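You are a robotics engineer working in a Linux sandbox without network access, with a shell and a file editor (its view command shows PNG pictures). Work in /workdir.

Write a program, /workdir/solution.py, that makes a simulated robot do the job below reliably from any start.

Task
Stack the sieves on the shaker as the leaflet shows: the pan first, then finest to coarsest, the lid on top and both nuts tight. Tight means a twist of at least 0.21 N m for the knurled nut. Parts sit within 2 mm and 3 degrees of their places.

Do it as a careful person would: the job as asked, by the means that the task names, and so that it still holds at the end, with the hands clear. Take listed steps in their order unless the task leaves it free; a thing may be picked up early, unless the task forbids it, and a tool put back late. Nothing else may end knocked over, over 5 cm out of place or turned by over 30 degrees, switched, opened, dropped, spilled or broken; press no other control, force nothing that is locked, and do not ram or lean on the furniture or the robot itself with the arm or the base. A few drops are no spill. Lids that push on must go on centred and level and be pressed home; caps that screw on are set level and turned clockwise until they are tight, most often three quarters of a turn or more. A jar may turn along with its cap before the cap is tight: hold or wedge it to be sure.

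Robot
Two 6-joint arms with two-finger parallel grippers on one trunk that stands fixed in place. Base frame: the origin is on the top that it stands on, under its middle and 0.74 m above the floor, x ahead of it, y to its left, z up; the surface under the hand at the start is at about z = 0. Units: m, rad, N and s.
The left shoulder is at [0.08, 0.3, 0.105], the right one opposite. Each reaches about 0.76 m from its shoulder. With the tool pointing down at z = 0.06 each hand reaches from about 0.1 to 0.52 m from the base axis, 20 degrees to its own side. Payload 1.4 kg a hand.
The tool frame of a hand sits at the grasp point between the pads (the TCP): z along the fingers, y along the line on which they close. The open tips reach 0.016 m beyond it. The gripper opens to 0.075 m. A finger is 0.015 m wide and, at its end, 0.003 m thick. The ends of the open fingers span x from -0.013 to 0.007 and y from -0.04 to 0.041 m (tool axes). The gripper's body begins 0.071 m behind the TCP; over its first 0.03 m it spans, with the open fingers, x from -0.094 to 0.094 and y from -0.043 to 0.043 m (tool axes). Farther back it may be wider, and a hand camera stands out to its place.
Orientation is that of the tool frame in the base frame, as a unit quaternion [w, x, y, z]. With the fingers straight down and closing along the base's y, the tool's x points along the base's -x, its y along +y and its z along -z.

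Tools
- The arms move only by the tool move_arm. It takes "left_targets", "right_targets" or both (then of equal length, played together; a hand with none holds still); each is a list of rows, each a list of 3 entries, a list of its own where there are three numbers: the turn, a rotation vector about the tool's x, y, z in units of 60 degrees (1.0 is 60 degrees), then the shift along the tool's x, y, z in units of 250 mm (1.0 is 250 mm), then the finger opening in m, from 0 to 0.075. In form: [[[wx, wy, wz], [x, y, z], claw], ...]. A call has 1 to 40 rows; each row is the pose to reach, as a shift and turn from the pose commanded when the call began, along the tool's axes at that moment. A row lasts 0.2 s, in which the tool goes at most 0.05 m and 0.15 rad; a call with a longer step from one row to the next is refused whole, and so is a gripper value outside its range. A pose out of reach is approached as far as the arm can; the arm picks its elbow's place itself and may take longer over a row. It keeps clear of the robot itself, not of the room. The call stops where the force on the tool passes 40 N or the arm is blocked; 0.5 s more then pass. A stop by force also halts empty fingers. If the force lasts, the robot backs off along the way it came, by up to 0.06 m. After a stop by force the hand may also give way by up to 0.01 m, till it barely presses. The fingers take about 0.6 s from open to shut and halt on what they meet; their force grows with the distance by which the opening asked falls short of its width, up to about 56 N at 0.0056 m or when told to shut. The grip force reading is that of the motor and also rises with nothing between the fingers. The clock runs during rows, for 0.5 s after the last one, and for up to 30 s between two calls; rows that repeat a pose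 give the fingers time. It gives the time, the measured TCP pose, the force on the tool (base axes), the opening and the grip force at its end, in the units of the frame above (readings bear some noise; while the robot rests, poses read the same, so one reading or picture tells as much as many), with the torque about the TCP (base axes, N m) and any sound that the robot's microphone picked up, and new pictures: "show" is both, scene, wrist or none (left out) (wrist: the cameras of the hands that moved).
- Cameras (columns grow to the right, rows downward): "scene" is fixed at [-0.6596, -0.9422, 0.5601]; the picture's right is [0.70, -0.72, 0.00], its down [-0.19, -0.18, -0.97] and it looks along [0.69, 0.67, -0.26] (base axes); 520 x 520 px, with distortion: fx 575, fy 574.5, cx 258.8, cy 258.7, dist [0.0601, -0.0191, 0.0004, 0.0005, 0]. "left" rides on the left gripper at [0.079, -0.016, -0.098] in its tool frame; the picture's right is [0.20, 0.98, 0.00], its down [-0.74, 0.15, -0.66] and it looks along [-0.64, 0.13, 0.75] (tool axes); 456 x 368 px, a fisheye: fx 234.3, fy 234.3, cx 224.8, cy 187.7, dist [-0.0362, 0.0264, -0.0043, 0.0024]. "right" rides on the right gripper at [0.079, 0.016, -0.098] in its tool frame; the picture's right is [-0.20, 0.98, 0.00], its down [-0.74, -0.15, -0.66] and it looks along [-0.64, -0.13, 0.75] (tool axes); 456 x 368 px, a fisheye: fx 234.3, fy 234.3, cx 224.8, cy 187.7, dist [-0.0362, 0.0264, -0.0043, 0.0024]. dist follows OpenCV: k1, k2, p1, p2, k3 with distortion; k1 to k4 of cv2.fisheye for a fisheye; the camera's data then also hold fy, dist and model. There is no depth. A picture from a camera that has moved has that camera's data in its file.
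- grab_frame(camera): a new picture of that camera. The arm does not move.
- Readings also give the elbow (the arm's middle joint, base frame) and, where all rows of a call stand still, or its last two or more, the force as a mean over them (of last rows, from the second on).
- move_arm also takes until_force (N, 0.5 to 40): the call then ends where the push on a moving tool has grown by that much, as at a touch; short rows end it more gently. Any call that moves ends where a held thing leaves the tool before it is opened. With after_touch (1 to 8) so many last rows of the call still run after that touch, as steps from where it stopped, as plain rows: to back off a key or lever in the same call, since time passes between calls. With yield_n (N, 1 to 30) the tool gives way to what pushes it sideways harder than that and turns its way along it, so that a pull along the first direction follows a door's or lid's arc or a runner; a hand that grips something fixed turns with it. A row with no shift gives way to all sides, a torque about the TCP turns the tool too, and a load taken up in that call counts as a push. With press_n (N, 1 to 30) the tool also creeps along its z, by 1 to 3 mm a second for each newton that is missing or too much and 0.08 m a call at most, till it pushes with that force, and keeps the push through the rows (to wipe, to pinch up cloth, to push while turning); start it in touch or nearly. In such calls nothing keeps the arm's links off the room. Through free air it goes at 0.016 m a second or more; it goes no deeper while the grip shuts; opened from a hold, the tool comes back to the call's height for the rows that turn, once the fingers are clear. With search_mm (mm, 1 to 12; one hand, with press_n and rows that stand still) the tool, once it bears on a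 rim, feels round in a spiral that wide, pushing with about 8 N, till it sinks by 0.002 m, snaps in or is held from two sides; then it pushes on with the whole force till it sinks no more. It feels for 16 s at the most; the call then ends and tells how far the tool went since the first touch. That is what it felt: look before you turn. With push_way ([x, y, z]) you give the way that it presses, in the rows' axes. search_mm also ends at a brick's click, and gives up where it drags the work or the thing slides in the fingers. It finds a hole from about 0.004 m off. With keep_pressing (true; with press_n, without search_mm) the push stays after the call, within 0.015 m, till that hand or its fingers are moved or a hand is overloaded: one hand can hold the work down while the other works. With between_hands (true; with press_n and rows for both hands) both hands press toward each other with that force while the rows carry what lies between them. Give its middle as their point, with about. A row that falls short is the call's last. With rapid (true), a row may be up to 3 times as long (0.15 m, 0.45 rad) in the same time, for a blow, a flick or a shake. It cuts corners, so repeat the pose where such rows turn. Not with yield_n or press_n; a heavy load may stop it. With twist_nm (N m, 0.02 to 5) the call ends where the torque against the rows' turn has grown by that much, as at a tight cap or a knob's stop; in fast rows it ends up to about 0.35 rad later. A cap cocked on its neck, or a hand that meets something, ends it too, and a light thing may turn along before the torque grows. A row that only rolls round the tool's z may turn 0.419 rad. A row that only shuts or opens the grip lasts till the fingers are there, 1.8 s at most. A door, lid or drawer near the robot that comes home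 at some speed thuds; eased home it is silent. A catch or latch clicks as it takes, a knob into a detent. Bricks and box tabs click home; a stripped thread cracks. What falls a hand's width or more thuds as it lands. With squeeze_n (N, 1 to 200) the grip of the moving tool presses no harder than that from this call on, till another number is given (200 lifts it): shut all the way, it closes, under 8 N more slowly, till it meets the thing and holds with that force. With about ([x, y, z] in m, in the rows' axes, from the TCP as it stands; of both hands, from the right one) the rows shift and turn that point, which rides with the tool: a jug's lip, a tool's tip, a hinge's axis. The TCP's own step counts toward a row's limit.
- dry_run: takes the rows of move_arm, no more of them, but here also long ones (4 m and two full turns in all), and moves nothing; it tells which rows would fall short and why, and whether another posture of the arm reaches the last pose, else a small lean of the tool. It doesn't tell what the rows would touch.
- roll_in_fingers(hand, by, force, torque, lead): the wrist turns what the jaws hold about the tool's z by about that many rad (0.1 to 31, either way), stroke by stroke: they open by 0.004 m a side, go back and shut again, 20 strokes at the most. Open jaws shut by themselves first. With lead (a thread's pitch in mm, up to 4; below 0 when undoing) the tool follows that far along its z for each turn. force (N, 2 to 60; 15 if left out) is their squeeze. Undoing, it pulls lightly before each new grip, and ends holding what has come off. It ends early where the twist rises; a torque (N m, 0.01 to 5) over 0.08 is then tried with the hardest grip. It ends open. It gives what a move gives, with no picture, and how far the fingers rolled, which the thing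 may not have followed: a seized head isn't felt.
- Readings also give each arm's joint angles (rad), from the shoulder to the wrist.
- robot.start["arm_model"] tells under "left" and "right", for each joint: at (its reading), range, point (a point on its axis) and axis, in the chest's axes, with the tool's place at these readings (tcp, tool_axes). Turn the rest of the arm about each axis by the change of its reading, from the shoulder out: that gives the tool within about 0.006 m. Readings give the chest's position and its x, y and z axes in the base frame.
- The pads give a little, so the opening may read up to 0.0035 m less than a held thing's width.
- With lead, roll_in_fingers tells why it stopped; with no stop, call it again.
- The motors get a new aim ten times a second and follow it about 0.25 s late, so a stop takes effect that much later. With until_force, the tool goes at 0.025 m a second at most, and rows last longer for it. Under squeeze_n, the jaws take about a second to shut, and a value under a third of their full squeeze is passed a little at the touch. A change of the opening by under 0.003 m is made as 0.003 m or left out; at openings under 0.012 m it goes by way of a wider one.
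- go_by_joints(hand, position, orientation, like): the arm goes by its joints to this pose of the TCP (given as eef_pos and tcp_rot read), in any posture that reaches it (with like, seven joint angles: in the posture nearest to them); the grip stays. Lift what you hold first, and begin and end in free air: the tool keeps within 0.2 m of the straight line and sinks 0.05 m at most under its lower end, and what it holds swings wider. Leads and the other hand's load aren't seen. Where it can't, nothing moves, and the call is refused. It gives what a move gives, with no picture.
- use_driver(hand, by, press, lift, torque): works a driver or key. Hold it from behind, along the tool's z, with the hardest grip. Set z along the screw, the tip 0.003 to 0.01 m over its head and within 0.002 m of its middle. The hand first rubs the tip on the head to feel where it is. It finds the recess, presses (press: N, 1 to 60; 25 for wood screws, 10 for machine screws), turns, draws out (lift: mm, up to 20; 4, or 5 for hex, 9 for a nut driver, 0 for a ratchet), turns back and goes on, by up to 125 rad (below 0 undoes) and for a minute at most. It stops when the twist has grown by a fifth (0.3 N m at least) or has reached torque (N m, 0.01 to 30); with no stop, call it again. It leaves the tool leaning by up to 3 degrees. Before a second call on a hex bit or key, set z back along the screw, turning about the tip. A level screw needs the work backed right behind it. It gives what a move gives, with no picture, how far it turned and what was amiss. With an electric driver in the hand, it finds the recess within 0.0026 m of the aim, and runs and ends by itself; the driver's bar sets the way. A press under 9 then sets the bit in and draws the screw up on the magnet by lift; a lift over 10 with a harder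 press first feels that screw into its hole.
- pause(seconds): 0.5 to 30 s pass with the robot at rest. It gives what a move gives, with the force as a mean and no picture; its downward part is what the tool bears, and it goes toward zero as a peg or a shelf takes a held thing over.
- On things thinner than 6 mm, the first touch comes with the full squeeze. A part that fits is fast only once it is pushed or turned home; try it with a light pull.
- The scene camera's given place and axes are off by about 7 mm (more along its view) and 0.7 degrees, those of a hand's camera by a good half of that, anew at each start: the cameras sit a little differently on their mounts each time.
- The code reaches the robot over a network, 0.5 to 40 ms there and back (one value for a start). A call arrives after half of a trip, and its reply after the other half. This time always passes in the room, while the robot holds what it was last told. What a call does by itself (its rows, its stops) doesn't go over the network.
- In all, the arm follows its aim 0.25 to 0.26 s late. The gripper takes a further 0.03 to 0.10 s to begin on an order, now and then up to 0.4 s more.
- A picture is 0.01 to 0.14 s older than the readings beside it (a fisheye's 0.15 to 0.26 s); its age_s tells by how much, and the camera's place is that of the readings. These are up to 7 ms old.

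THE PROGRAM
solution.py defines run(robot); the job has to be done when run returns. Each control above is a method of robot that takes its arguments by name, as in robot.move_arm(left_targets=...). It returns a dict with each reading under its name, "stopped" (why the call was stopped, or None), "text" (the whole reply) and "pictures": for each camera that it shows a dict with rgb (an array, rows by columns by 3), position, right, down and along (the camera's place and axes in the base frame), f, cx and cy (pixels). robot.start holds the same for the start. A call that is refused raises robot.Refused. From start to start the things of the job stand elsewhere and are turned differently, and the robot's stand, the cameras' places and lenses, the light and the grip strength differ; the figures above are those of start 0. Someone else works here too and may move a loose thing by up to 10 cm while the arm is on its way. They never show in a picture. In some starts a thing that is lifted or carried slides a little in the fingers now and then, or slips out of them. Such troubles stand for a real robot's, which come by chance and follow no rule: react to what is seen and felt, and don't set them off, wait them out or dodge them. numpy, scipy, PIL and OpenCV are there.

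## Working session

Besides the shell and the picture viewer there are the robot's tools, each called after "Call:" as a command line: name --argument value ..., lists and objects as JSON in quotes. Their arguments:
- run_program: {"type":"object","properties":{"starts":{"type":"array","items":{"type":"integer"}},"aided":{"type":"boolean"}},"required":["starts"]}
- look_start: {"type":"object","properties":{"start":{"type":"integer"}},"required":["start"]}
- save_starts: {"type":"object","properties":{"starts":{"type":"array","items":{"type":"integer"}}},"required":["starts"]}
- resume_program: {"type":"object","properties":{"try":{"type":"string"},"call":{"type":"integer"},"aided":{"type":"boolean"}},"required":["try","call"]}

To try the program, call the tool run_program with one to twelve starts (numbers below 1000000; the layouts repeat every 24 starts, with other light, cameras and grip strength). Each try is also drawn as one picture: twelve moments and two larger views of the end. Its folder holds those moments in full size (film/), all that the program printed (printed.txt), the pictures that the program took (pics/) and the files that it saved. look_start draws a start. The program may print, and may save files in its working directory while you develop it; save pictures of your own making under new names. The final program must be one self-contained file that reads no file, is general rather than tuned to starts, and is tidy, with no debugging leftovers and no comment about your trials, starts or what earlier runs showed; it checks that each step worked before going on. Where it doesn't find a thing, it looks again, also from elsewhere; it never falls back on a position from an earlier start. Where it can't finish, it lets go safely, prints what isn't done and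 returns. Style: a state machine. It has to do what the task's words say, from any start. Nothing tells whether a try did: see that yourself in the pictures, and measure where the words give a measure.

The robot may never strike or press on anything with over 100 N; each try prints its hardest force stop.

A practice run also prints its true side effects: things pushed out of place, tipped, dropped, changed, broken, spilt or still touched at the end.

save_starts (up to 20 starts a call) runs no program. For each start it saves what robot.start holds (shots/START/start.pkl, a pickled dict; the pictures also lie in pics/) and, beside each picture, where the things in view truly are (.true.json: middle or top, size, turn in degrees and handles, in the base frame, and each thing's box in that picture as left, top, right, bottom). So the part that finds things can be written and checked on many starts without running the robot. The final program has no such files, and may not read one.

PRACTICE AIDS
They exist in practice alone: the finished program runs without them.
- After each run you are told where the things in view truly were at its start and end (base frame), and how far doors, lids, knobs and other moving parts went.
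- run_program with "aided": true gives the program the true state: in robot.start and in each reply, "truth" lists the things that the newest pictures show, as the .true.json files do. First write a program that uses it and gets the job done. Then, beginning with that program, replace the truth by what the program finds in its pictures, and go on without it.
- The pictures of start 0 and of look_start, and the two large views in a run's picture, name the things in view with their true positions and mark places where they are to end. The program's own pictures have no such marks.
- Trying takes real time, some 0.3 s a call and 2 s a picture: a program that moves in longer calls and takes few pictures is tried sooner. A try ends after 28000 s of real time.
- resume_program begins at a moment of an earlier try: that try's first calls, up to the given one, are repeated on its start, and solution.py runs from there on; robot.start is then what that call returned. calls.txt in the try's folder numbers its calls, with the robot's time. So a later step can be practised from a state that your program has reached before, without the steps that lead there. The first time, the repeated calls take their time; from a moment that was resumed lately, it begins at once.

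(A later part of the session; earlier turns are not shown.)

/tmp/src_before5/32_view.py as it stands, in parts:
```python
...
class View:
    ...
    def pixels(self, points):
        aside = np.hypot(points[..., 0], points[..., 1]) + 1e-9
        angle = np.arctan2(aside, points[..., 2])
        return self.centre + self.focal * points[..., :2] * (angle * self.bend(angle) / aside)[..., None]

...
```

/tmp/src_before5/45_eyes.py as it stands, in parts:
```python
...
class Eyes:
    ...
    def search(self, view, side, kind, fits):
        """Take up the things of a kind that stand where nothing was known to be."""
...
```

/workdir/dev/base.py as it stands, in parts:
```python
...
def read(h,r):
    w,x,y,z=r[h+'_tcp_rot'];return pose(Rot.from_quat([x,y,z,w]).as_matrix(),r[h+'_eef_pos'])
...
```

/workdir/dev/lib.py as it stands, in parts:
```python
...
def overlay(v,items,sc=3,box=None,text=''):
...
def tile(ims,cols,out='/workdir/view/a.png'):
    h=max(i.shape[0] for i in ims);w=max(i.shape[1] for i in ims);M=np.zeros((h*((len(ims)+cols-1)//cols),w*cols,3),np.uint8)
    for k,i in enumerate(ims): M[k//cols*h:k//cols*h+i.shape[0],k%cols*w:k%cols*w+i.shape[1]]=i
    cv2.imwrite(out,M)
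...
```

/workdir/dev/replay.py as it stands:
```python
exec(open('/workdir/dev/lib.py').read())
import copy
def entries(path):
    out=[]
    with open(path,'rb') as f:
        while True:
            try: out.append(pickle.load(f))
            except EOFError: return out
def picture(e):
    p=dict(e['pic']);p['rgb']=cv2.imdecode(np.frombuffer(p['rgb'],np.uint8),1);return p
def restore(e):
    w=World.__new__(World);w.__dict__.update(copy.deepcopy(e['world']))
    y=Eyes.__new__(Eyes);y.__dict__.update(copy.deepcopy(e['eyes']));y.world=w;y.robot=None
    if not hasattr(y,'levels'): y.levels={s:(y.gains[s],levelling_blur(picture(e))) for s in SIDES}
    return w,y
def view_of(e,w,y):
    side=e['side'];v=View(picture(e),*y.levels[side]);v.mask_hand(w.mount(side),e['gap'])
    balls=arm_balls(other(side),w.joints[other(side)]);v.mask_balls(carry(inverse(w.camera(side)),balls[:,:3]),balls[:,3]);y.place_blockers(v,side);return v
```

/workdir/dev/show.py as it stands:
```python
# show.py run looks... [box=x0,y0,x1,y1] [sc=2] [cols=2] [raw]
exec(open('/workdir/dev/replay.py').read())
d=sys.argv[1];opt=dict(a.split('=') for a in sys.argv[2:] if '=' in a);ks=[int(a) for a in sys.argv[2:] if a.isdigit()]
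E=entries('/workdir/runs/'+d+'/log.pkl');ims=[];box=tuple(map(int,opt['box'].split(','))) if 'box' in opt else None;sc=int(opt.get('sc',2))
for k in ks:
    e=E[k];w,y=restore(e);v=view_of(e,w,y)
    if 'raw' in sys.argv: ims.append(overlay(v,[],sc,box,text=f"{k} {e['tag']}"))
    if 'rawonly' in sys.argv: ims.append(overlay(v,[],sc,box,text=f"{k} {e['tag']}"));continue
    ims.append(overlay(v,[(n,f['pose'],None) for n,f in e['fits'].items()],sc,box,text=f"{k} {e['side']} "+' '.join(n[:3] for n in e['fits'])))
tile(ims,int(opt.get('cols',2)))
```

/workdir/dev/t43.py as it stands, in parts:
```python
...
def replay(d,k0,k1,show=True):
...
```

```bash
cd /workdir; for s in 31 32 33 34 35 37 41; do echo "== $s"; awk '/> tighten/{f=1} f' runs/025_start$s/notes.txt | grep -E "> tighten| stroke" | python -c "
import sys,re
for l in sys.stdin:
    if 'tighten' in l: print();continue
    m=re.search(r'turned (-?\d+) .*\[([^\[]*)\] (STOP)? \((.*?), (.*?)\) \(.*, (\d+)\)',l)
    print(f'{m[1]}:{\"S\" if m[3] else m[2].split(\",\")[2].strip()}/{float(m[5]):.0f}/t{m[6]}' if m else l[:60],end='  ')
print()"; done; grep -n "" runs/025_start27/notes.txt | sed -n '/645.2/,/ 760/p' | cut -c1-200 | head -70
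```

```text
== 31

66:0.02/-46/t0  67:0.05/-115/t0  67:0.04/176/t0  68:0.03/107/t0  67:0.08/38/t0  67:0.06/-33/t0  67:0.11/-102/t0  67:0.25/-171/t0  25:S/163/t0  14:S/153/t0  
68:0.32/31/t0  42:S/-5/t0  11:S/-13/t0  
3:S/154/t0  2:S/153/t0  
== 32

76:0.07/34/t0  77:0.07/-45/t0  77:0.07/-124/t0  77:0.06/157/t0  77:0.05/79/t0  77:0.15/1/t0  66:S/-67/t1  10:S/-72/t1  
59:0.13/-82/t0  57:0.18/-141/t0  57:0.23/161/t0  57:0.32/104/t0  56:0.34/53/t0  12:S/45/t0  10:S/36/t0  
8:S/-72/t0  12:S/-72/t0  
== 33

66:0.08/176/t0  67:0.07/107/t0  67:0.08/38/t0  67:0.06/-30/t0  67:0.06/-98/t0  67:0.16/-168/t0  58:S/134/t0  8:S/128/t0  
69:0.14/-127/t0  66:0.28/170/t0  66:0.42/111/t0  16:S/101/t0  
13:S/129/t0  14:S/129/t0  
== 34

56:0.05/42/t0  57:0.04/-18/t0  57:0.07/-77/t0  57:0.05/-136/t0  57:0.1/165/t0  57:0.09/106/t0  56:0.19/48/t1  56:S/8/t1  8:S/0/t1  
79:0.1/-131/t1  77:0.14/150/t0  77:0.28/71/t0  77:0.31/3/t0  24:S/-23/t0  11:S/-35/t0  
12:S/1/t0  13:S/1/t0  
== 35

66:0.07/45/t0  67:0.04/-24/t0  67:0.07/-93/t0  67:0.02/-161/t0  67:0.16/131/t0  56:S/74/t0  10:S/70/t0  
69:0.1/3/t0  67:0.22/-64/t0  66:0.4/-131/t0  11:S/-145/t0  
3:S/71/t0  4:S/71/t0  
== 37

66:0.05/36/t0  68:0.1/-34/t0  67:0.04/-101/t0  67:0.08/-169/t0  68:0.06/122/t0  67:0.12/54/t0  64:S/-4/t0  13:S/-11/t0  
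59:0.13/101/t0  57:0.14/41/t0  57:0.13/-18/t0  57:0.28/-77/t0  48:S/-125/t0  16:S/-131/t0  
13:S/-10/t0  13:S/-10/t0  
== 41

66:0.09/-113/t0  67:0.04/178/t0  67:0.05/109/t0  67:0.06/41/t0  67:0.07/-27/t1  67:0.34/-96/t1  19:S/-114/t1  8:S/-118/t1  
69:0.06/70/t1  67:0.08/2/t1  68:0.12/-67/t1  67:0.18/-135/t0  67:0.26/156/t0  66:0.31/94/t0  66:0.45/35/t0  22:S/19/t0  
4:S/-117/t0  4:S/-117/t0  
198: 645.2 STOPPED stopped in row 8 (left hand): the held thing left the tool; the commanded pose is now the measured one [ 0.1318  0.03    0.0941 -2.0999  0.7108]
199: 645.2 EXC Setback('stopped in row 8 (left hand): the held thing left the tool; the commanded pose is now the measured one')
200: 645.2 > recover #285
201: 647.1 > retreat #287
202: 649.2 look91 l sec:0.68/1   | true [0.154 0.006 0.008] yaw -43.0 tilt 180
203: 649.2 > choose #289
204: 649.2 > approach #289 second nut left tilt 0.70 h -1.13->-0.09 ease 0.73 1 None
205: 652.9 look92 l sec:0.62/2   | true [0.154 0.006 0.008] yaw -43.0 tilt 180
206: 652.9 > take #291
207: 659.8 look93 l sec:0.52/2   | true [0.154 0.006 0.008] yaw -43.0 tilt 180
208: 666.6 > lift #296
209: 668.7 STOPPED stopped in row 7 (left hand): the held thing left the tool; the commanded pose is now the measured one [ 0.1585  0.0039  0.0916 -1.1385  0.7196]
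210: 668.7 EXC Setback('stopped in row 7 (left hand): the held thing left the tool; the commanded pose is now the measured one')
211: 668.7 > recover #297
212: 671.0 > retreat #299
213: 673.0 look94 l sec:0.91/1   | true [ 0.148 -0.004  0.008] yaw -71.0 tilt 0
214: 673.0 > choose #301
215: 673.0 > approach #301 second nut left tilt 0.70 h -1.22->-0.09 ease 0.73 1 None
216: 675.4 look95 l sec:0.90/3   | true [ 0.148 -0.004  0.008] yaw -71.0 tilt 0
217: 675.4 > take #303
218: 682.2 look96 l sec:0.79/2   | true [ 0.148 -0.004  0.008] yaw -71.0 tilt 0
219: 688.9 > lift #308
220: 691.2 look97 l sec:0.65/0   | true [ 0.148 -0.004  0.075] yaw -71.0 tilt 0
221: 691.2 > carry #310
222: 693.8 STOPPED stopped in row 6 (left hand): the held thing left the tool; the commanded pose is now the measured one [ 0.2403  0.0564  0.1898 -0.9291  0.7128]
223: 693.8 SOUND heard: thud
224: 693.8 EXC Setback('stopped in row 6 (left hand): the held thing left the tool; the commanded pose is now the measured one')
225: 693.8 > recover #311
226: 695.6 > retreat #313
227: 697.6 look98 l lid:0.67/1 red:0.85/0 yel:0.86/0 sha:0.85/4 bla:0.96/0 gre:0.79/0 blu:0.82/0   | true [0.368 0.14  0.242] yaw 58.0 tilt 0
228: 697.6 > choose #315
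229: 697.6 > find #315
230: 700.6 look99 l yel:0.91/0 gre:0.84/1 blu:0.86/1 lid:0.73/0 red:0.92/1 sha:0.90/1 bla:0.95/1 sec:0.89/0   | true [0.199 0.022 0.008] yaw -74.0 tilt 0
231: 700.6 > choose #317
232: 700.6 > approach #317 second nut left tilt 0.70 h -0.79->-0.09 ease 0.73 1 None
233: 704.1 look100 l sec:0.89/3 gre:0.89/1 yel:0.89/1 red:0.91/0 sha:0.83/2 lid:0.52/1 blu:0.87/0 bla:0.75/0   | true [0.199 0.022 0.008] yaw -74.0 tilt 0
234: 704.1 > take #319
235: 711.1 look101 l sec:0.81/1 blu:0.86/0 sha:0.77/1 gre:0.80/0 yel:0.85/0   | true [0.199 0.022 0.008] yaw -74.0 tilt 0
236: 717.6 > lift #324
237: 719.9 look102 l sec:0.66/0 gre:0.87/0 yel:0.91/0 sha:0.83/2 red:0.90/0 lid:0.58/0 blu:0.88/0 bla:0.80/0   | true [0.199 0.022 0.076] yaw -74.0 tilt 0
238: 719.9 > carry #326
239: 724.5 look103 l sec:0.70/0 lid:0.78/3 red:0.86/1 fir:0.70/0 yel:0.79/0 bla:0.87/1 sha:0.87/1   | true [0.336 0.278 0.282] yaw -34.0 tilt 2
240: 731.4 > bring_over #330
241: 733.6 > line_up #331
242: 733.6 look104 l sec:0.68/0 lid:0.78/1 fir:0.74/0 red:0.76/0   | off -0.1,0.1 aside 0.2 up 35.9 lean 0.2 | true [0.368 0.28  0.278] yaw -33.0 tilt 0
243: 745.0 look105 l sec:0.68/0 lid:0.79/1 fir:0.69/0 red:0.83/0 bla:0.90/2 sha:0.85/0   | off -2.5,1.2 aside 2.8 up 19.9 lean 1.3 | true [0.365 0.281 0.262] yaw -33.0 tilt 1
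244: 750.4 look106 l sec:0.68/0 lid:0.79/2 fir:0.65/0 red:0.83/0 bla:0.92/1 sha:0.84/0   | off -3.5,0.5 aside 3.5 up 20.3 lean 1.1 | true [0.364 0.28  0.262] yaw -34.0 tilt 1
245: 750.4 > lower #338
246: 758.9 look107 l sec:0.59/0 lid:0.81/1 fir:0.59/0 red:0.86/0 bla:0.91/1 yel:0.77/0 sha:0.84/0   | off 0.4,0.2 aside 0.4 up -0.2 lean 0.6 | true [0.368 0.28  0.242] yaw -33.0 tilt 0
247: 758.9 > let_go #342
248: 765.2 > inspect #345
249: 765.2 look108 l lid:0.77/1 sec:0.82/0 fir:0.75/0   | off 0.3,0.0 aside 0.3 up -0.2 lean 0.5 | true [0.368 0.28  0.242] yaw -33.0 tilt 0
250: 765.2 > choose #346
251: 765.2 > next_nut #346
252: 765.2 > reach_nut #346 first nut left tilt 0.70 h 0.09->-0.96 ease 0.63 0 None
253: 768.3 look109 l lid:0.75/1 fir:0.74/0 yel:0.85/0 sec:0.61/0 red:0.87/0 gre:0.70/2 bla:0.86/0 sha:0.78/0   left [7.2, 7.4] lid lean 0.2 z 0.2043 | true [0.368 0.14  0.242] yaw 58.0 tilt 0
254: 773.6 > run_down #349
255: 776.6  stroke 1 gap 0.0274 gf 11.7 turned 58 left 7.2 [ 0.4 -1.1 -0.4] [ 0.1  1.3 -1.3] [-0.09, 0.16, 0.06]  (0.242, 0.0) ([0.367, 0.21, 0.224], 0)
256: 782.5  stroke 2 gap 0.0274 gf 10.3 turned 57 left 7.0 [ 0.5 -2.9  1.3] [0.5 1.2 0.6] [-0.06, 0.09, 0.06]  (0.241, -59.0) ([0.367, 0.21, 0.224], 0)
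257: 788.4  stroke 3 gap 0.0276 gf 10.4 turned 57 left 6.8 [ 1.3 -2.5  1.2] [1.2 0.2 0.9] [-0.1, 0.09, 0.06]  (0.241, -117.0) ([0.367, 0.21, 0.224], 0)
258: 794.3  stroke 4 gap 0.0276 gf 10.1 turned 57 left 6.6 [ 1.2 -2.1  0.7] [1.2 0.1 0.1] [-0.06, 0.1, 0.05]  (0.241, -176.0) ([0.367, 0.21, 0.224], 0)
259: 800.2  stroke 5 gap 0.0276 gf 9.6 turned 57 left 6.4 [ 1.2 -2.1  0.8] [ 1.2 -0.   0.4] [-0.04, 0.1, 0.07]  (0.241, 125.0) ([0.367, 0.21, 0.224], 0)
260: 806.1  stroke 6 gap 0.0276 gf 10.0 turned 57 left 6.2 [ 0.9 -2.2  0.3] [ 0.5  1.  -0. ] [-0.08, 0.08, 0.09]  (0.241, 66.0) ([0.367, 0.21, 0.224], 0)
261: 812.0  stroke 7 gap 0.0276 gf 10.0 turned 57 left 6.0 [ 0.5 -1.9  0.4] [0.9 1.1 0.8] [-0.06, 0.05, 0.05]  (0.24, 8.0) ([0.367, 0.21, 0.224], 0)
262: 815.0 look110 l lid:0.73/12 fir:0.62/1 gre:0.83/1 red:0.87/1 yel:0.86/1 blu:0.71/1 bla:0.89/2 sha:0.74/2   left [6.0, 7.4] lid lean 0.2 z 0.2043 | true [0.368 0.14  0.24 ] yaw 7.0 tilt 0
263: 815.0 > run_down #364
264: 818.7  stroke 8 gap 0.0276 gf 10.0 turned 56 left 6.0 [ 1.6 -3.9  1.4] [0.8 0.9 1. ] [-0.06, 0.06, 0.06]  (0.24, -51.0) ([0.367, 0.21, 0.224], 0)
265: 824.6  stroke 9 gap 0.0276 gf 9.6 turned 57 left 5.8 [ 0.7 -2.9  0.7] [0.5 0.5 0.7] [-0.06, 0.07, 0.09]  (0.24, -109.0) ([0.367, 0.21, 0.224], 0)
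266: 830.5  stroke 10 gap 0.0274 gf 9.7 turned 57 left 5.6 [ 0.2 -2.3 -0.7] [ 0.6  0.6 -0.2] [-0.01, 0.09, 0.07]  (0.24, -169.0) ([0.367, 0.21, 0.224], 0)
267: 836.4  stroke 11 gap 0.0276 gf 10.1 turned 57 left 5.4 [-0.  -2.  -0.1] [ 0.6  1.1 -1. ] [0.03, 0.02, 0.04]  (0.24, 130.0) ([0.367, 0.21, 0.224], 0)
```

```bash
cd /workdir; grep -H "left the tool" runs/0{17,18,19,20,21,22,23,24,25}*/notes.txt 2>/dev/null | grep STOPPED | cut -c1-220 | sed 's/the commanded pose is now the measured one//'; cat runs/025_start27/printed.txt | tail -20; sed -n '/^28[0-9]\|^29[0-9]\|^30[0-9]\|^31[0-9]/p' runs/025_start27/calls.txt | cut -c1-200 | head -40; export OMP_NUM_THREADS=1; python dev/show.py 025_start27 90 91 92 93 94 96 97 102 rawonly cols=4 sc=1
```

```text
runs/019_start15/notes.txt: 387.0 STOPPED stopped in row 6 (left hand): the held thing left the tool; 
runs/021_start0/notes.txt: 318.6 STOPPED stopped in row 10 (left hand): the held thing left the tool; 
runs/021_start0/notes.txt: 350.7 STOPPED stopped in row 7 (left hand): the held thing left the tool; 
runs/021_start0/notes.txt: 442.8 STOPPED stopped in row 7 (left hand): the held thing left the tool; 
runs/021_start15/notes.txt: 517.7 STOPPED stopped in row 6 (left hand): the held thing left the tool; 
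runs/024_start15/notes.txt: 367.4 STOPPED stopped in row 14 (left hand): the held thing left the tool; 
runs/025_start27/notes.txt: 645.2 STOPPED stopped in row 8 (left hand): the held thing left the tool;  [ 0.1318  0.03    0.0941 -2.0999  0.7108]
runs/025_start27/notes.txt: 668.7 STOPPED stopped in row 7 (left hand): the held thing left the tool;  [ 0.1585  0.0039  0.0916 -1.1385  0.7196]
runs/025_start27/notes.txt: 693.8 STOPPED stopped in row 6 (left hand): the held thing left the tool;  [ 0.2403  0.0564  0.1898 -0.9291  0.7128]
runs/025_start30/notes.txt: 267.8 STOPPED stopped in row 6 (right hand): the held thing left the tool;  [ 0.2516 -0.3323  0.0903 -0.9592  0.6246]
runs/025_start38/notes.txt: 297.2 STOPPED stopped in row 9 (left hand): the held thing left the tool;  [0.446  0.2697 0.1058 0.6985 0.6301]
The pan is in its place.
The blue sieve is in its place.
The green sieve is in its place.
The yellow sieve is in its place.
The red sieve is in its place.
The black sieve is in its place.
The lid is in its place.
The first nut is in its place.
Setback in lift: stopped in row 8 (left hand): the held thing left the tool; the commanded pose is now the measured one.
Setback in lift: stopped in row 7 (left hand): the held thing left the tool; the commanded pose is now the measured one.
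Setback in carry: stopped in row 6 (left hand): the held thing left the tool; the commanded pose is now the measured one.
The second nut is in its place.
The sieves are stacked, and the lid is clamped.
280 631.8 s move_arm
281 636.4 s move_arm
282 636.4 s grab_frame
283 641.2 s move_arm
284 642.8 s move_arm
285 645.2 s move_arm
286 646.0 s go_by_joints
287 647.1 s move_arm
288 649.2 s move_arm
289 649.2 s grab_frame
290 652.9 s move_arm
291 653.0 s grab_frame
292 655.2 s move_arm
293 659.8 s move_arm
294 659.9 s grab_frame
295 664.6 s move_arm
296 666.6 s move_arm
297 668.7 s move_arm
298 669.5 s go_by_joints
299 671.0 s move_arm
300 673.0 s move_arm
301 673.0 s grab_frame
302 675.4 s move_arm
303 675.4 s grab_frame
304 677.7 s move_arm
305 682.2 s move_arm
306 682.3 s grab_frame
307 687.1 s move_arm
308 688.9 s move_arm
309 691.2 s move_arm
310 691.3 s grab_frame
311 693.8 s move_arm
312 694.5 s go_by_joints
313 695.6 s move_arm
314 697.6 s move_arm
315 697.6 s grab_frame
316 700.6 s move_arm
317 700.7 s grab_frame
318 704.1 s move_arm
319 704.1 s grab_frame
```

View /workdir/view/a.png

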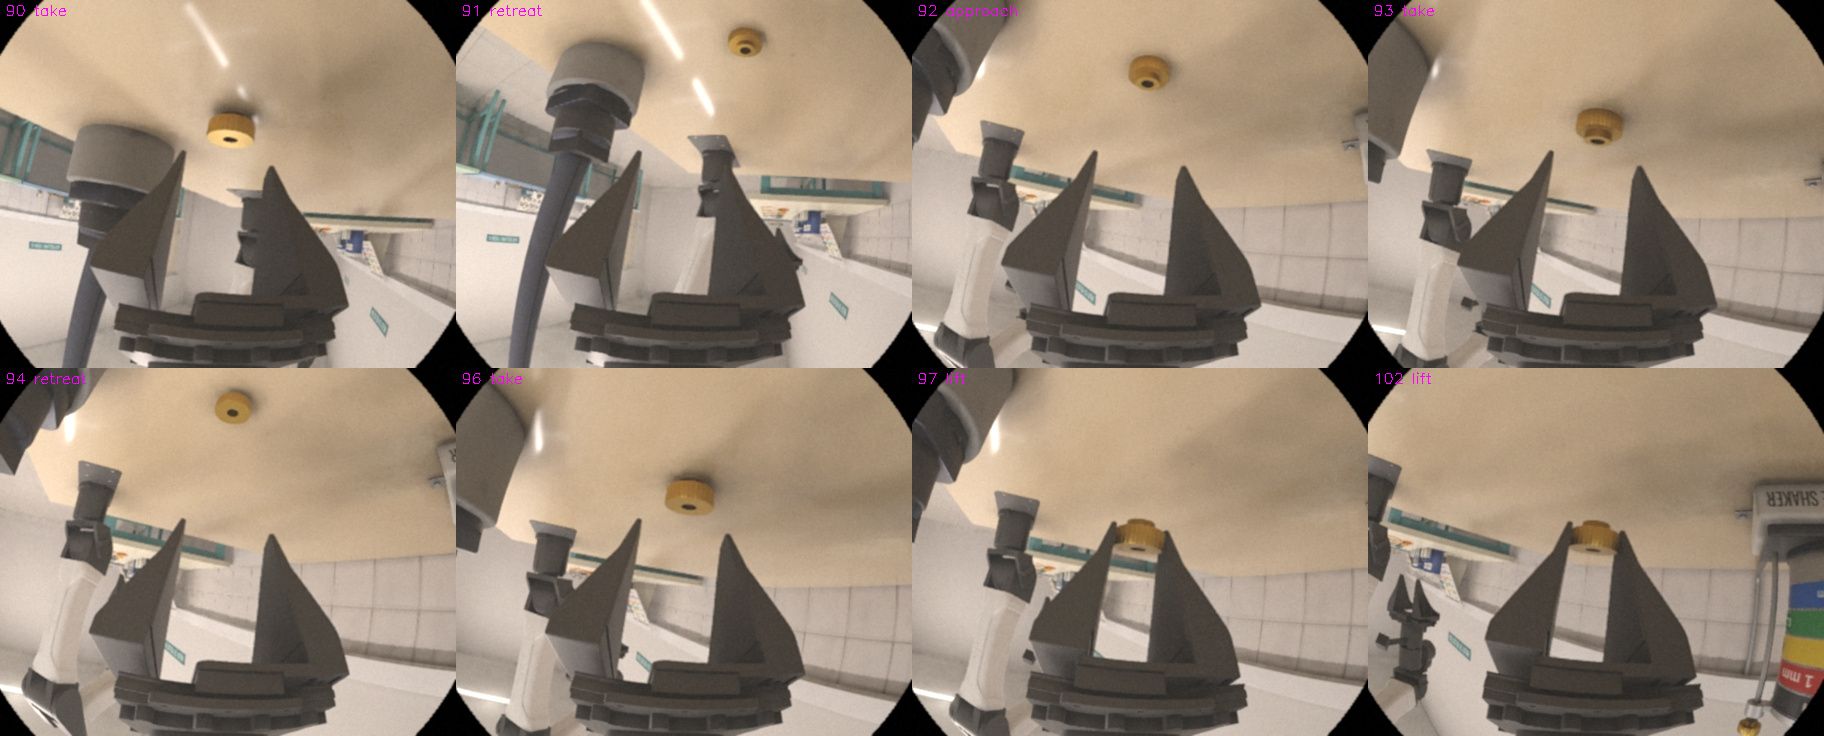

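```bash
cd /workdir; cat > dev/t47.py <<'EOF'
exec(open('/workdir/dev/replay.py').read())
import re
for f in sorted(glob.glob('/workdir/runs/0[12]*/notes.txt')):
    L=open(f).read().split('\n');n=sum('> lift' in l for l in L);out=[]
    for i,l in enumerate(L):
        if 'STOPPED' in l and 'left the tool' in l:
            st=[x for x in L[:i] if ' > ' in x];ap=[x for x in st if 'approach' in x][-1];li=[x for x in st if '> lift' in x][-1]
            before=[x for x in L[:i] if '| true' in x][-1].split('| true')[1]
            after=[x for x in L[i:] if '| true' in x][:2]
            out.append(f"    {ap.split('#')[-1][:24]} in {st[-1].split()[2]} dt {float(l.split()[0])-float(li.split()[0]):.1f} row {re.search('row (.d*.)',l)[1]} {before} -> {[a.split('| true')[1] for a in after][-1:]}")
    print(f.split('/')[3],n,'lifts');[print(o) for o in out]
EOF
python dev/t47.py
```

```text
019_start0 46 lifts
019_start1 6 lifts
019_start15 19 lifts
     363.9 > approach yellow in lift dt 1.9 row 6   [0.411 0.534 0.017] yaw 11.0 tilt 0 -> [' [0.406 0.534 0.017] yaw 6.0 tilt 0']
019_start16 34 lifts
021_start0 12 lifts
    130 red sieve left tilt  in carry dt 6.0 row 10  [0.246 0.392 0.087] yaw -1.0 tilt 0 -> [' [0.251 0.296 0.017] yaw -46.0 tilt 0']
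    146 red sieve left tilt  in carry dt 5.3 row 7   [0.248 0.297 0.087] yaw -45.0 tilt 0 -> [' [0.249 0.255 0.017] yaw -65.0 tilt 0']
    190 black sieve left til in lift dt 2.0 row 7   [0.432 0.231 0.017] yaw -131.0 tilt 0 -> [' [0.438 0.233 0.017] yaw -134.0 tilt 0']
021_start1 10 lifts
021_start12 10 lifts
021_start15 18 lifts
    211 red sieve left tilt  in carry dt 4.9 row 6   [0.176 0.619 0.085] yaw -121.0 tilt 1 -> [' [0.204 0.588 0.017] yaw -121.0 tilt 0']
021_start16 10 lifts
021_start21 9 lifts
022_start0 0 lifts
023_start0 0 lifts
024_start15 12 lifts
    154 black sieve left til in carry dt 8.3 row 14  [0.528 0.355 0.085] yaw 178.0 tilt 1 -> [' [0.33  0.509 0.017] yaw -164.0 tilt 0']
024_start4 10 lifts
025_start26 9 lifts
025_start27 14 lifts
    277 second nut left tilt in lift dt 2.4 row 8   [0.121 0.03  0.008] yaw 151.0 tilt 0 -> [' [0.154 0.006 0.008] yaw -43.0 tilt 180']
    289 second nut left tilt in lift dt 2.1 row 7   [0.154 0.006 0.008] yaw -43.0 tilt 180 -> [' [ 0.148 -0.004  0.008] yaw -71.0 tilt 0']
    301 second nut left tilt in carry dt 4.9 row 6   [ 0.148 -0.004  0.075] yaw -71.0 tilt 0 -> [' [0.199 0.022 0.008] yaw -74.0 tilt 0']
025_start29 10 lifts
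025_start30 11 lifts
    100 green sieve right ti in lift dt 1.9 row 6   [ 0.211 -0.367  0.017] yaw 115.0 tilt 0 -> [' [ 0.216 -0.364  0.017] yaw 114.0 tilt 0']
025_start31 10 lifts
025_start32 9 lifts
025_start33 10 lifts
025_start34 9 lifts
025_start35 11 lifts
025_start37 13 lifts
025_start38 5 lifts
    108 yellow sieve left ti in lift dt 2.2 row 9   [0.408 0.316 0.017] yaw -150.0 tilt 0 -> [' [0.437 0.286 0.017] yaw -146.0 tilt 0']
025_start41 9 lifts
```

```bash
cd /workdir; cp -r dev/src dev/src_025
grep -n "six_of\|way_up\|holding(" dev/src/*.py | cut -c1-200; cat dev/t32.py | head -40; cat dev/t34.py
```

```text
dev/src/10_geometry.py:73:def six_of(pose):
dev/src/20_world.py:99:        self.mean[slot] = six_of(pose)
dev/src/20_world.py:110:        self.mean[slot] = six_of(pose)
dev/src/60_plans.py:39:def holding(pose, heading, grasp):
dev/src/60_plans.py:56:def way_up(pose):
dev/src/60_plans.py:94:        return np.array([self.ease(side, shift(offsets) @ holding(pose, HEADINGS, grasp_pose(self.name, tilt, wall))[:, None],
dev/src/60_plans.py:136:        take, seats, plans = self.rate(pose, way_up(pose)), {rod: self.rate_seat(rod) for rod in rods}, []
dev/src/60_plans.py:144:            rating = self.rate(there, way_up(there))
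dev/src/60_plans.py:160:            ease = self.ease(held.side, shift(way_up(there)) @ holding(there, HEADINGS, held.grasp)[:, None], self.how.opening)
dev/src/70_job.py:142:        tools = shift(way_up(pose)) @ holding(pose, plan.heading, plan.grasp)
dev/src/70_job.py:190:        slid = step_between(holding(np.eye(4), stance_of(grasp)[3], self.plan.grasp), grasp)
dev/src/70_job.py:258:        self.go(stance_of(shift(way_up(planned)[-1]) @ holding(planned, plan.heading, plan.grasp)))
dev/src/70_job.py:264:        above = rise(0.025) @ holding(planned, plan.heading, plan.grasp)
dev/src/70_job.py:269:        arm.ease(blend(arm.tool, holding(self.world.pose(plan.name), plan.heading, plan.grasp), 5), 4)
dev/src/70_job.py:431:        stop = arm.swing(holding(axis, np.linspace(start, plan.place_heading, 15), plan.grasp), opening, **options)
dev/src/70_job.py:437:        if arm.swing(holding(axis, np.linspace(end, plan.heading, 15), plan.grasp), NUT_HANDLING.release):
dev/src/70_job.py:457:        self.go(stance_of(rise(0.025) @ holding(self.world.pose(plan.name), plan.heading, plan.grasp)))
dev/src/70_job.py:459:        arm.ease(blend(arm.tool, holding(self.world.pose(plan.name), plan.heading, plan.grasp), 5), 4)
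exec(open('/workdir/dev/replay.py').read())
cases=pickle.load(open('/workdir/dev/ringcases.pkl','rb'));cache={};tot=dict(n=0,scan=0,found=0,named=0,false=0);ims=[]
part=int(sys.argv[1]) if len(sys.argv)>1 else None
for d,k,got in cases[part::2] if part is not None else cases:
    E=cache.setdefault(d,None) or entries(d+'/log.pkl');cache={d:E};e=E[k];side=e['side']
    w0,y=restore(e);w=World(w0.joints)
    for key in w0.slot:
        w.mean[w.slot[key]]=w0.mean[w0.slot[key]]
        for k2 in w0.slot: w.cov[w.slot[key],w.slot[k2]]=w0.cov[w0.slot[key],w0.slot[k2]]
    w.known=w0.known-set(RINGS);y.world=w;y.lost|=set(RINGS+UNNAMED)
    y.look(side,e['gap'],['shaker'],picture(e));v=view_of(e,w,y);cam=w.camera(side)
    peaks=y.scan(v,side,'ring');fits={};y.search(v,side,'ring',fits);y.name_rings(v,side,fits)
    for n,(P,sc) in got.items():
        tot['n']+=1;dist=[length((inverse(cam)@p)[:3,3]-P[:3,3]) for p in peaks]+[1];near=min(dist)<.025;f=[m for m,f in fits.items() if length(f.pose[:3,3]-P[:3,3])<.03]
        tot['scan']+=near;tot['found']+=bool(f);tot['named']+=n in f
        if not f:
            s=''
            if near:
                g=v.refine('ring',inverse(cam)@peaks[np.argmin(dist)],P,pcov(P,.03,.02));s=f'{g.score:.2f} off {1000*length(g.pose[:3,3]-P[:3,3]):.0f}' if g else 'none'
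            print(d[-7:],k,n,f'true {sc:.2f} dist {length(P[:3,3]):.2f} peak {np.argmin(dist)} at {1000*min(dist):.0f}',s)
            c=v.pixels(P[:3,3]).astype(int);x0,y0=np.clip(c-75,0,[456-150,368-150]);ims.append(overlay(v,[('ring',P,None)],2,(x0,y0,x0+150,y0+150),f'{d[-2:]} {k} {n[:5]}'))
    T={}
    for x in E: T.update(truth_poses(x['truth']))
    for m in fits:
        if min(length(w.pose(m)[:2,3]-P[:2,3]) for n,P in T.items() if n in RINGS and (n==m or m in UNNAMED))>.035: tot['false']+=1;print('FALSE',d[-7:],k,m,w.pose(m)[:3,3],fits[m].score)
print(tot)
if ims: tile(ims[:24],6,f'/workdir/view/{"ab"[part or 0]}.png')
exec(open('/workdir/dev/lib.py').read())
SH={0:(.368,.010),1:(.36,.105),2:(.320,.112),3:(.37,.207),4:(.374,.209),5:(.37,.01),6:(.369,-.184),7:(.374,.105),8:(.365,.062),9:(.37,.01),10:(.37,-.04),11:(.373,.11),12:(.374,.212),13:(.378,.109),14:(.36,.01),15:(.372,.31),16:(.369,-.091),17:(.37,.209),18:(.36,.01),19:(.37,.06),20:(.361,.103),21:(.38,-.09),22:(.355,.11),23:(.37,.01)}
def layout(st):
    T={};nuts=[]
    for f in glob.glob(f'/workdir/shots/{st}/pics/*.true.json'):
        tr=json.load(open(f));tr=tr if isinstance(tr,list) else tr.get('things',tr)
        for n,P in truth_poses(tr).items():
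            if n in NUTS:
                if all(length(P[:2,3]-Q[:2,3])>.01 for Q in nuts): nuts.append(P)
            else: T[n]=P
    T.update(zip(NUTS,nuts));return T
def mkworld(st):
    w=World({s:np.zeros(6) for s in SIDES})
    for s in SIDES: w.joints[s]=backward(s,stance_pose(vantage(s,sight(s,.2,.8 if SH[st][1]>-.1 or s=='right' else .2))))
    for n,P in layout(st).items(): w.put(n,P,[0]*6);w.sites.append(P[:2,3])
    w.put('shaker',shift([*SH[st],0]),[0]*6);return w
if __name__=='__main__':
  for st in map(int,sys.argv[1:]):
    w=mkworld(st);rods=[1,-1];out=f'{st}:';t=time.time()
    for n in PARTS:
        if n not in w.known: continue
        for k in range(3):
            p=Planner(w,n,w.joints).best(rods if n in NUTS else (0,))
            if p is None: out+=f' {n[:3]}:NONE';break
            out+=f' {n[:3]}:{p.side[0].upper()}{stance_of(p.grasp)[4]:.1f}/{p.ease:.1f}'+('' if p.spot is None else f'>{p.spot.round(2)}')
            if p.spot is None: break
            w.put(n,shift([*p.spot,0])@turn(Z,yaw_of(w.pose(n))+p.place_heading-p.heading),[0]*6)
        rod=p.rod if p else (rods[0] if n in NUTS else 0)
        w.put(n,w.pose('shaker')@seat_in_shaker(n,rod),[0]*6)
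        if rod: rods.remove(rod)
    print(out,f'{time.time()-t:.0f}s',flush=True)
```

```bash
cd /workdir; export OMP_NUM_THREADS=1; cat > dev/t48.py <<'EOF'
exec(open('/workdir/dev/replay.py').read())
E=entries('/workdir/runs/025_start27/log.pkl');ims=[]
for k in (90,91,92,93,94,96):
    e=E[k];w,y=restore(e);v=view_of(e,w,y);c=v.pixels(e['fits']['second nut']['pose'][:3,3]).astype(int);x0,y0=np.clip(c-35,0,[456-70,368-70])
    ims.append(overlay(v,[],6,(x0,y0,x0+70,y0+70),str(k)))
tile(ims,3)
EOF
python dev/t48.py
```

```text
(no output)
```

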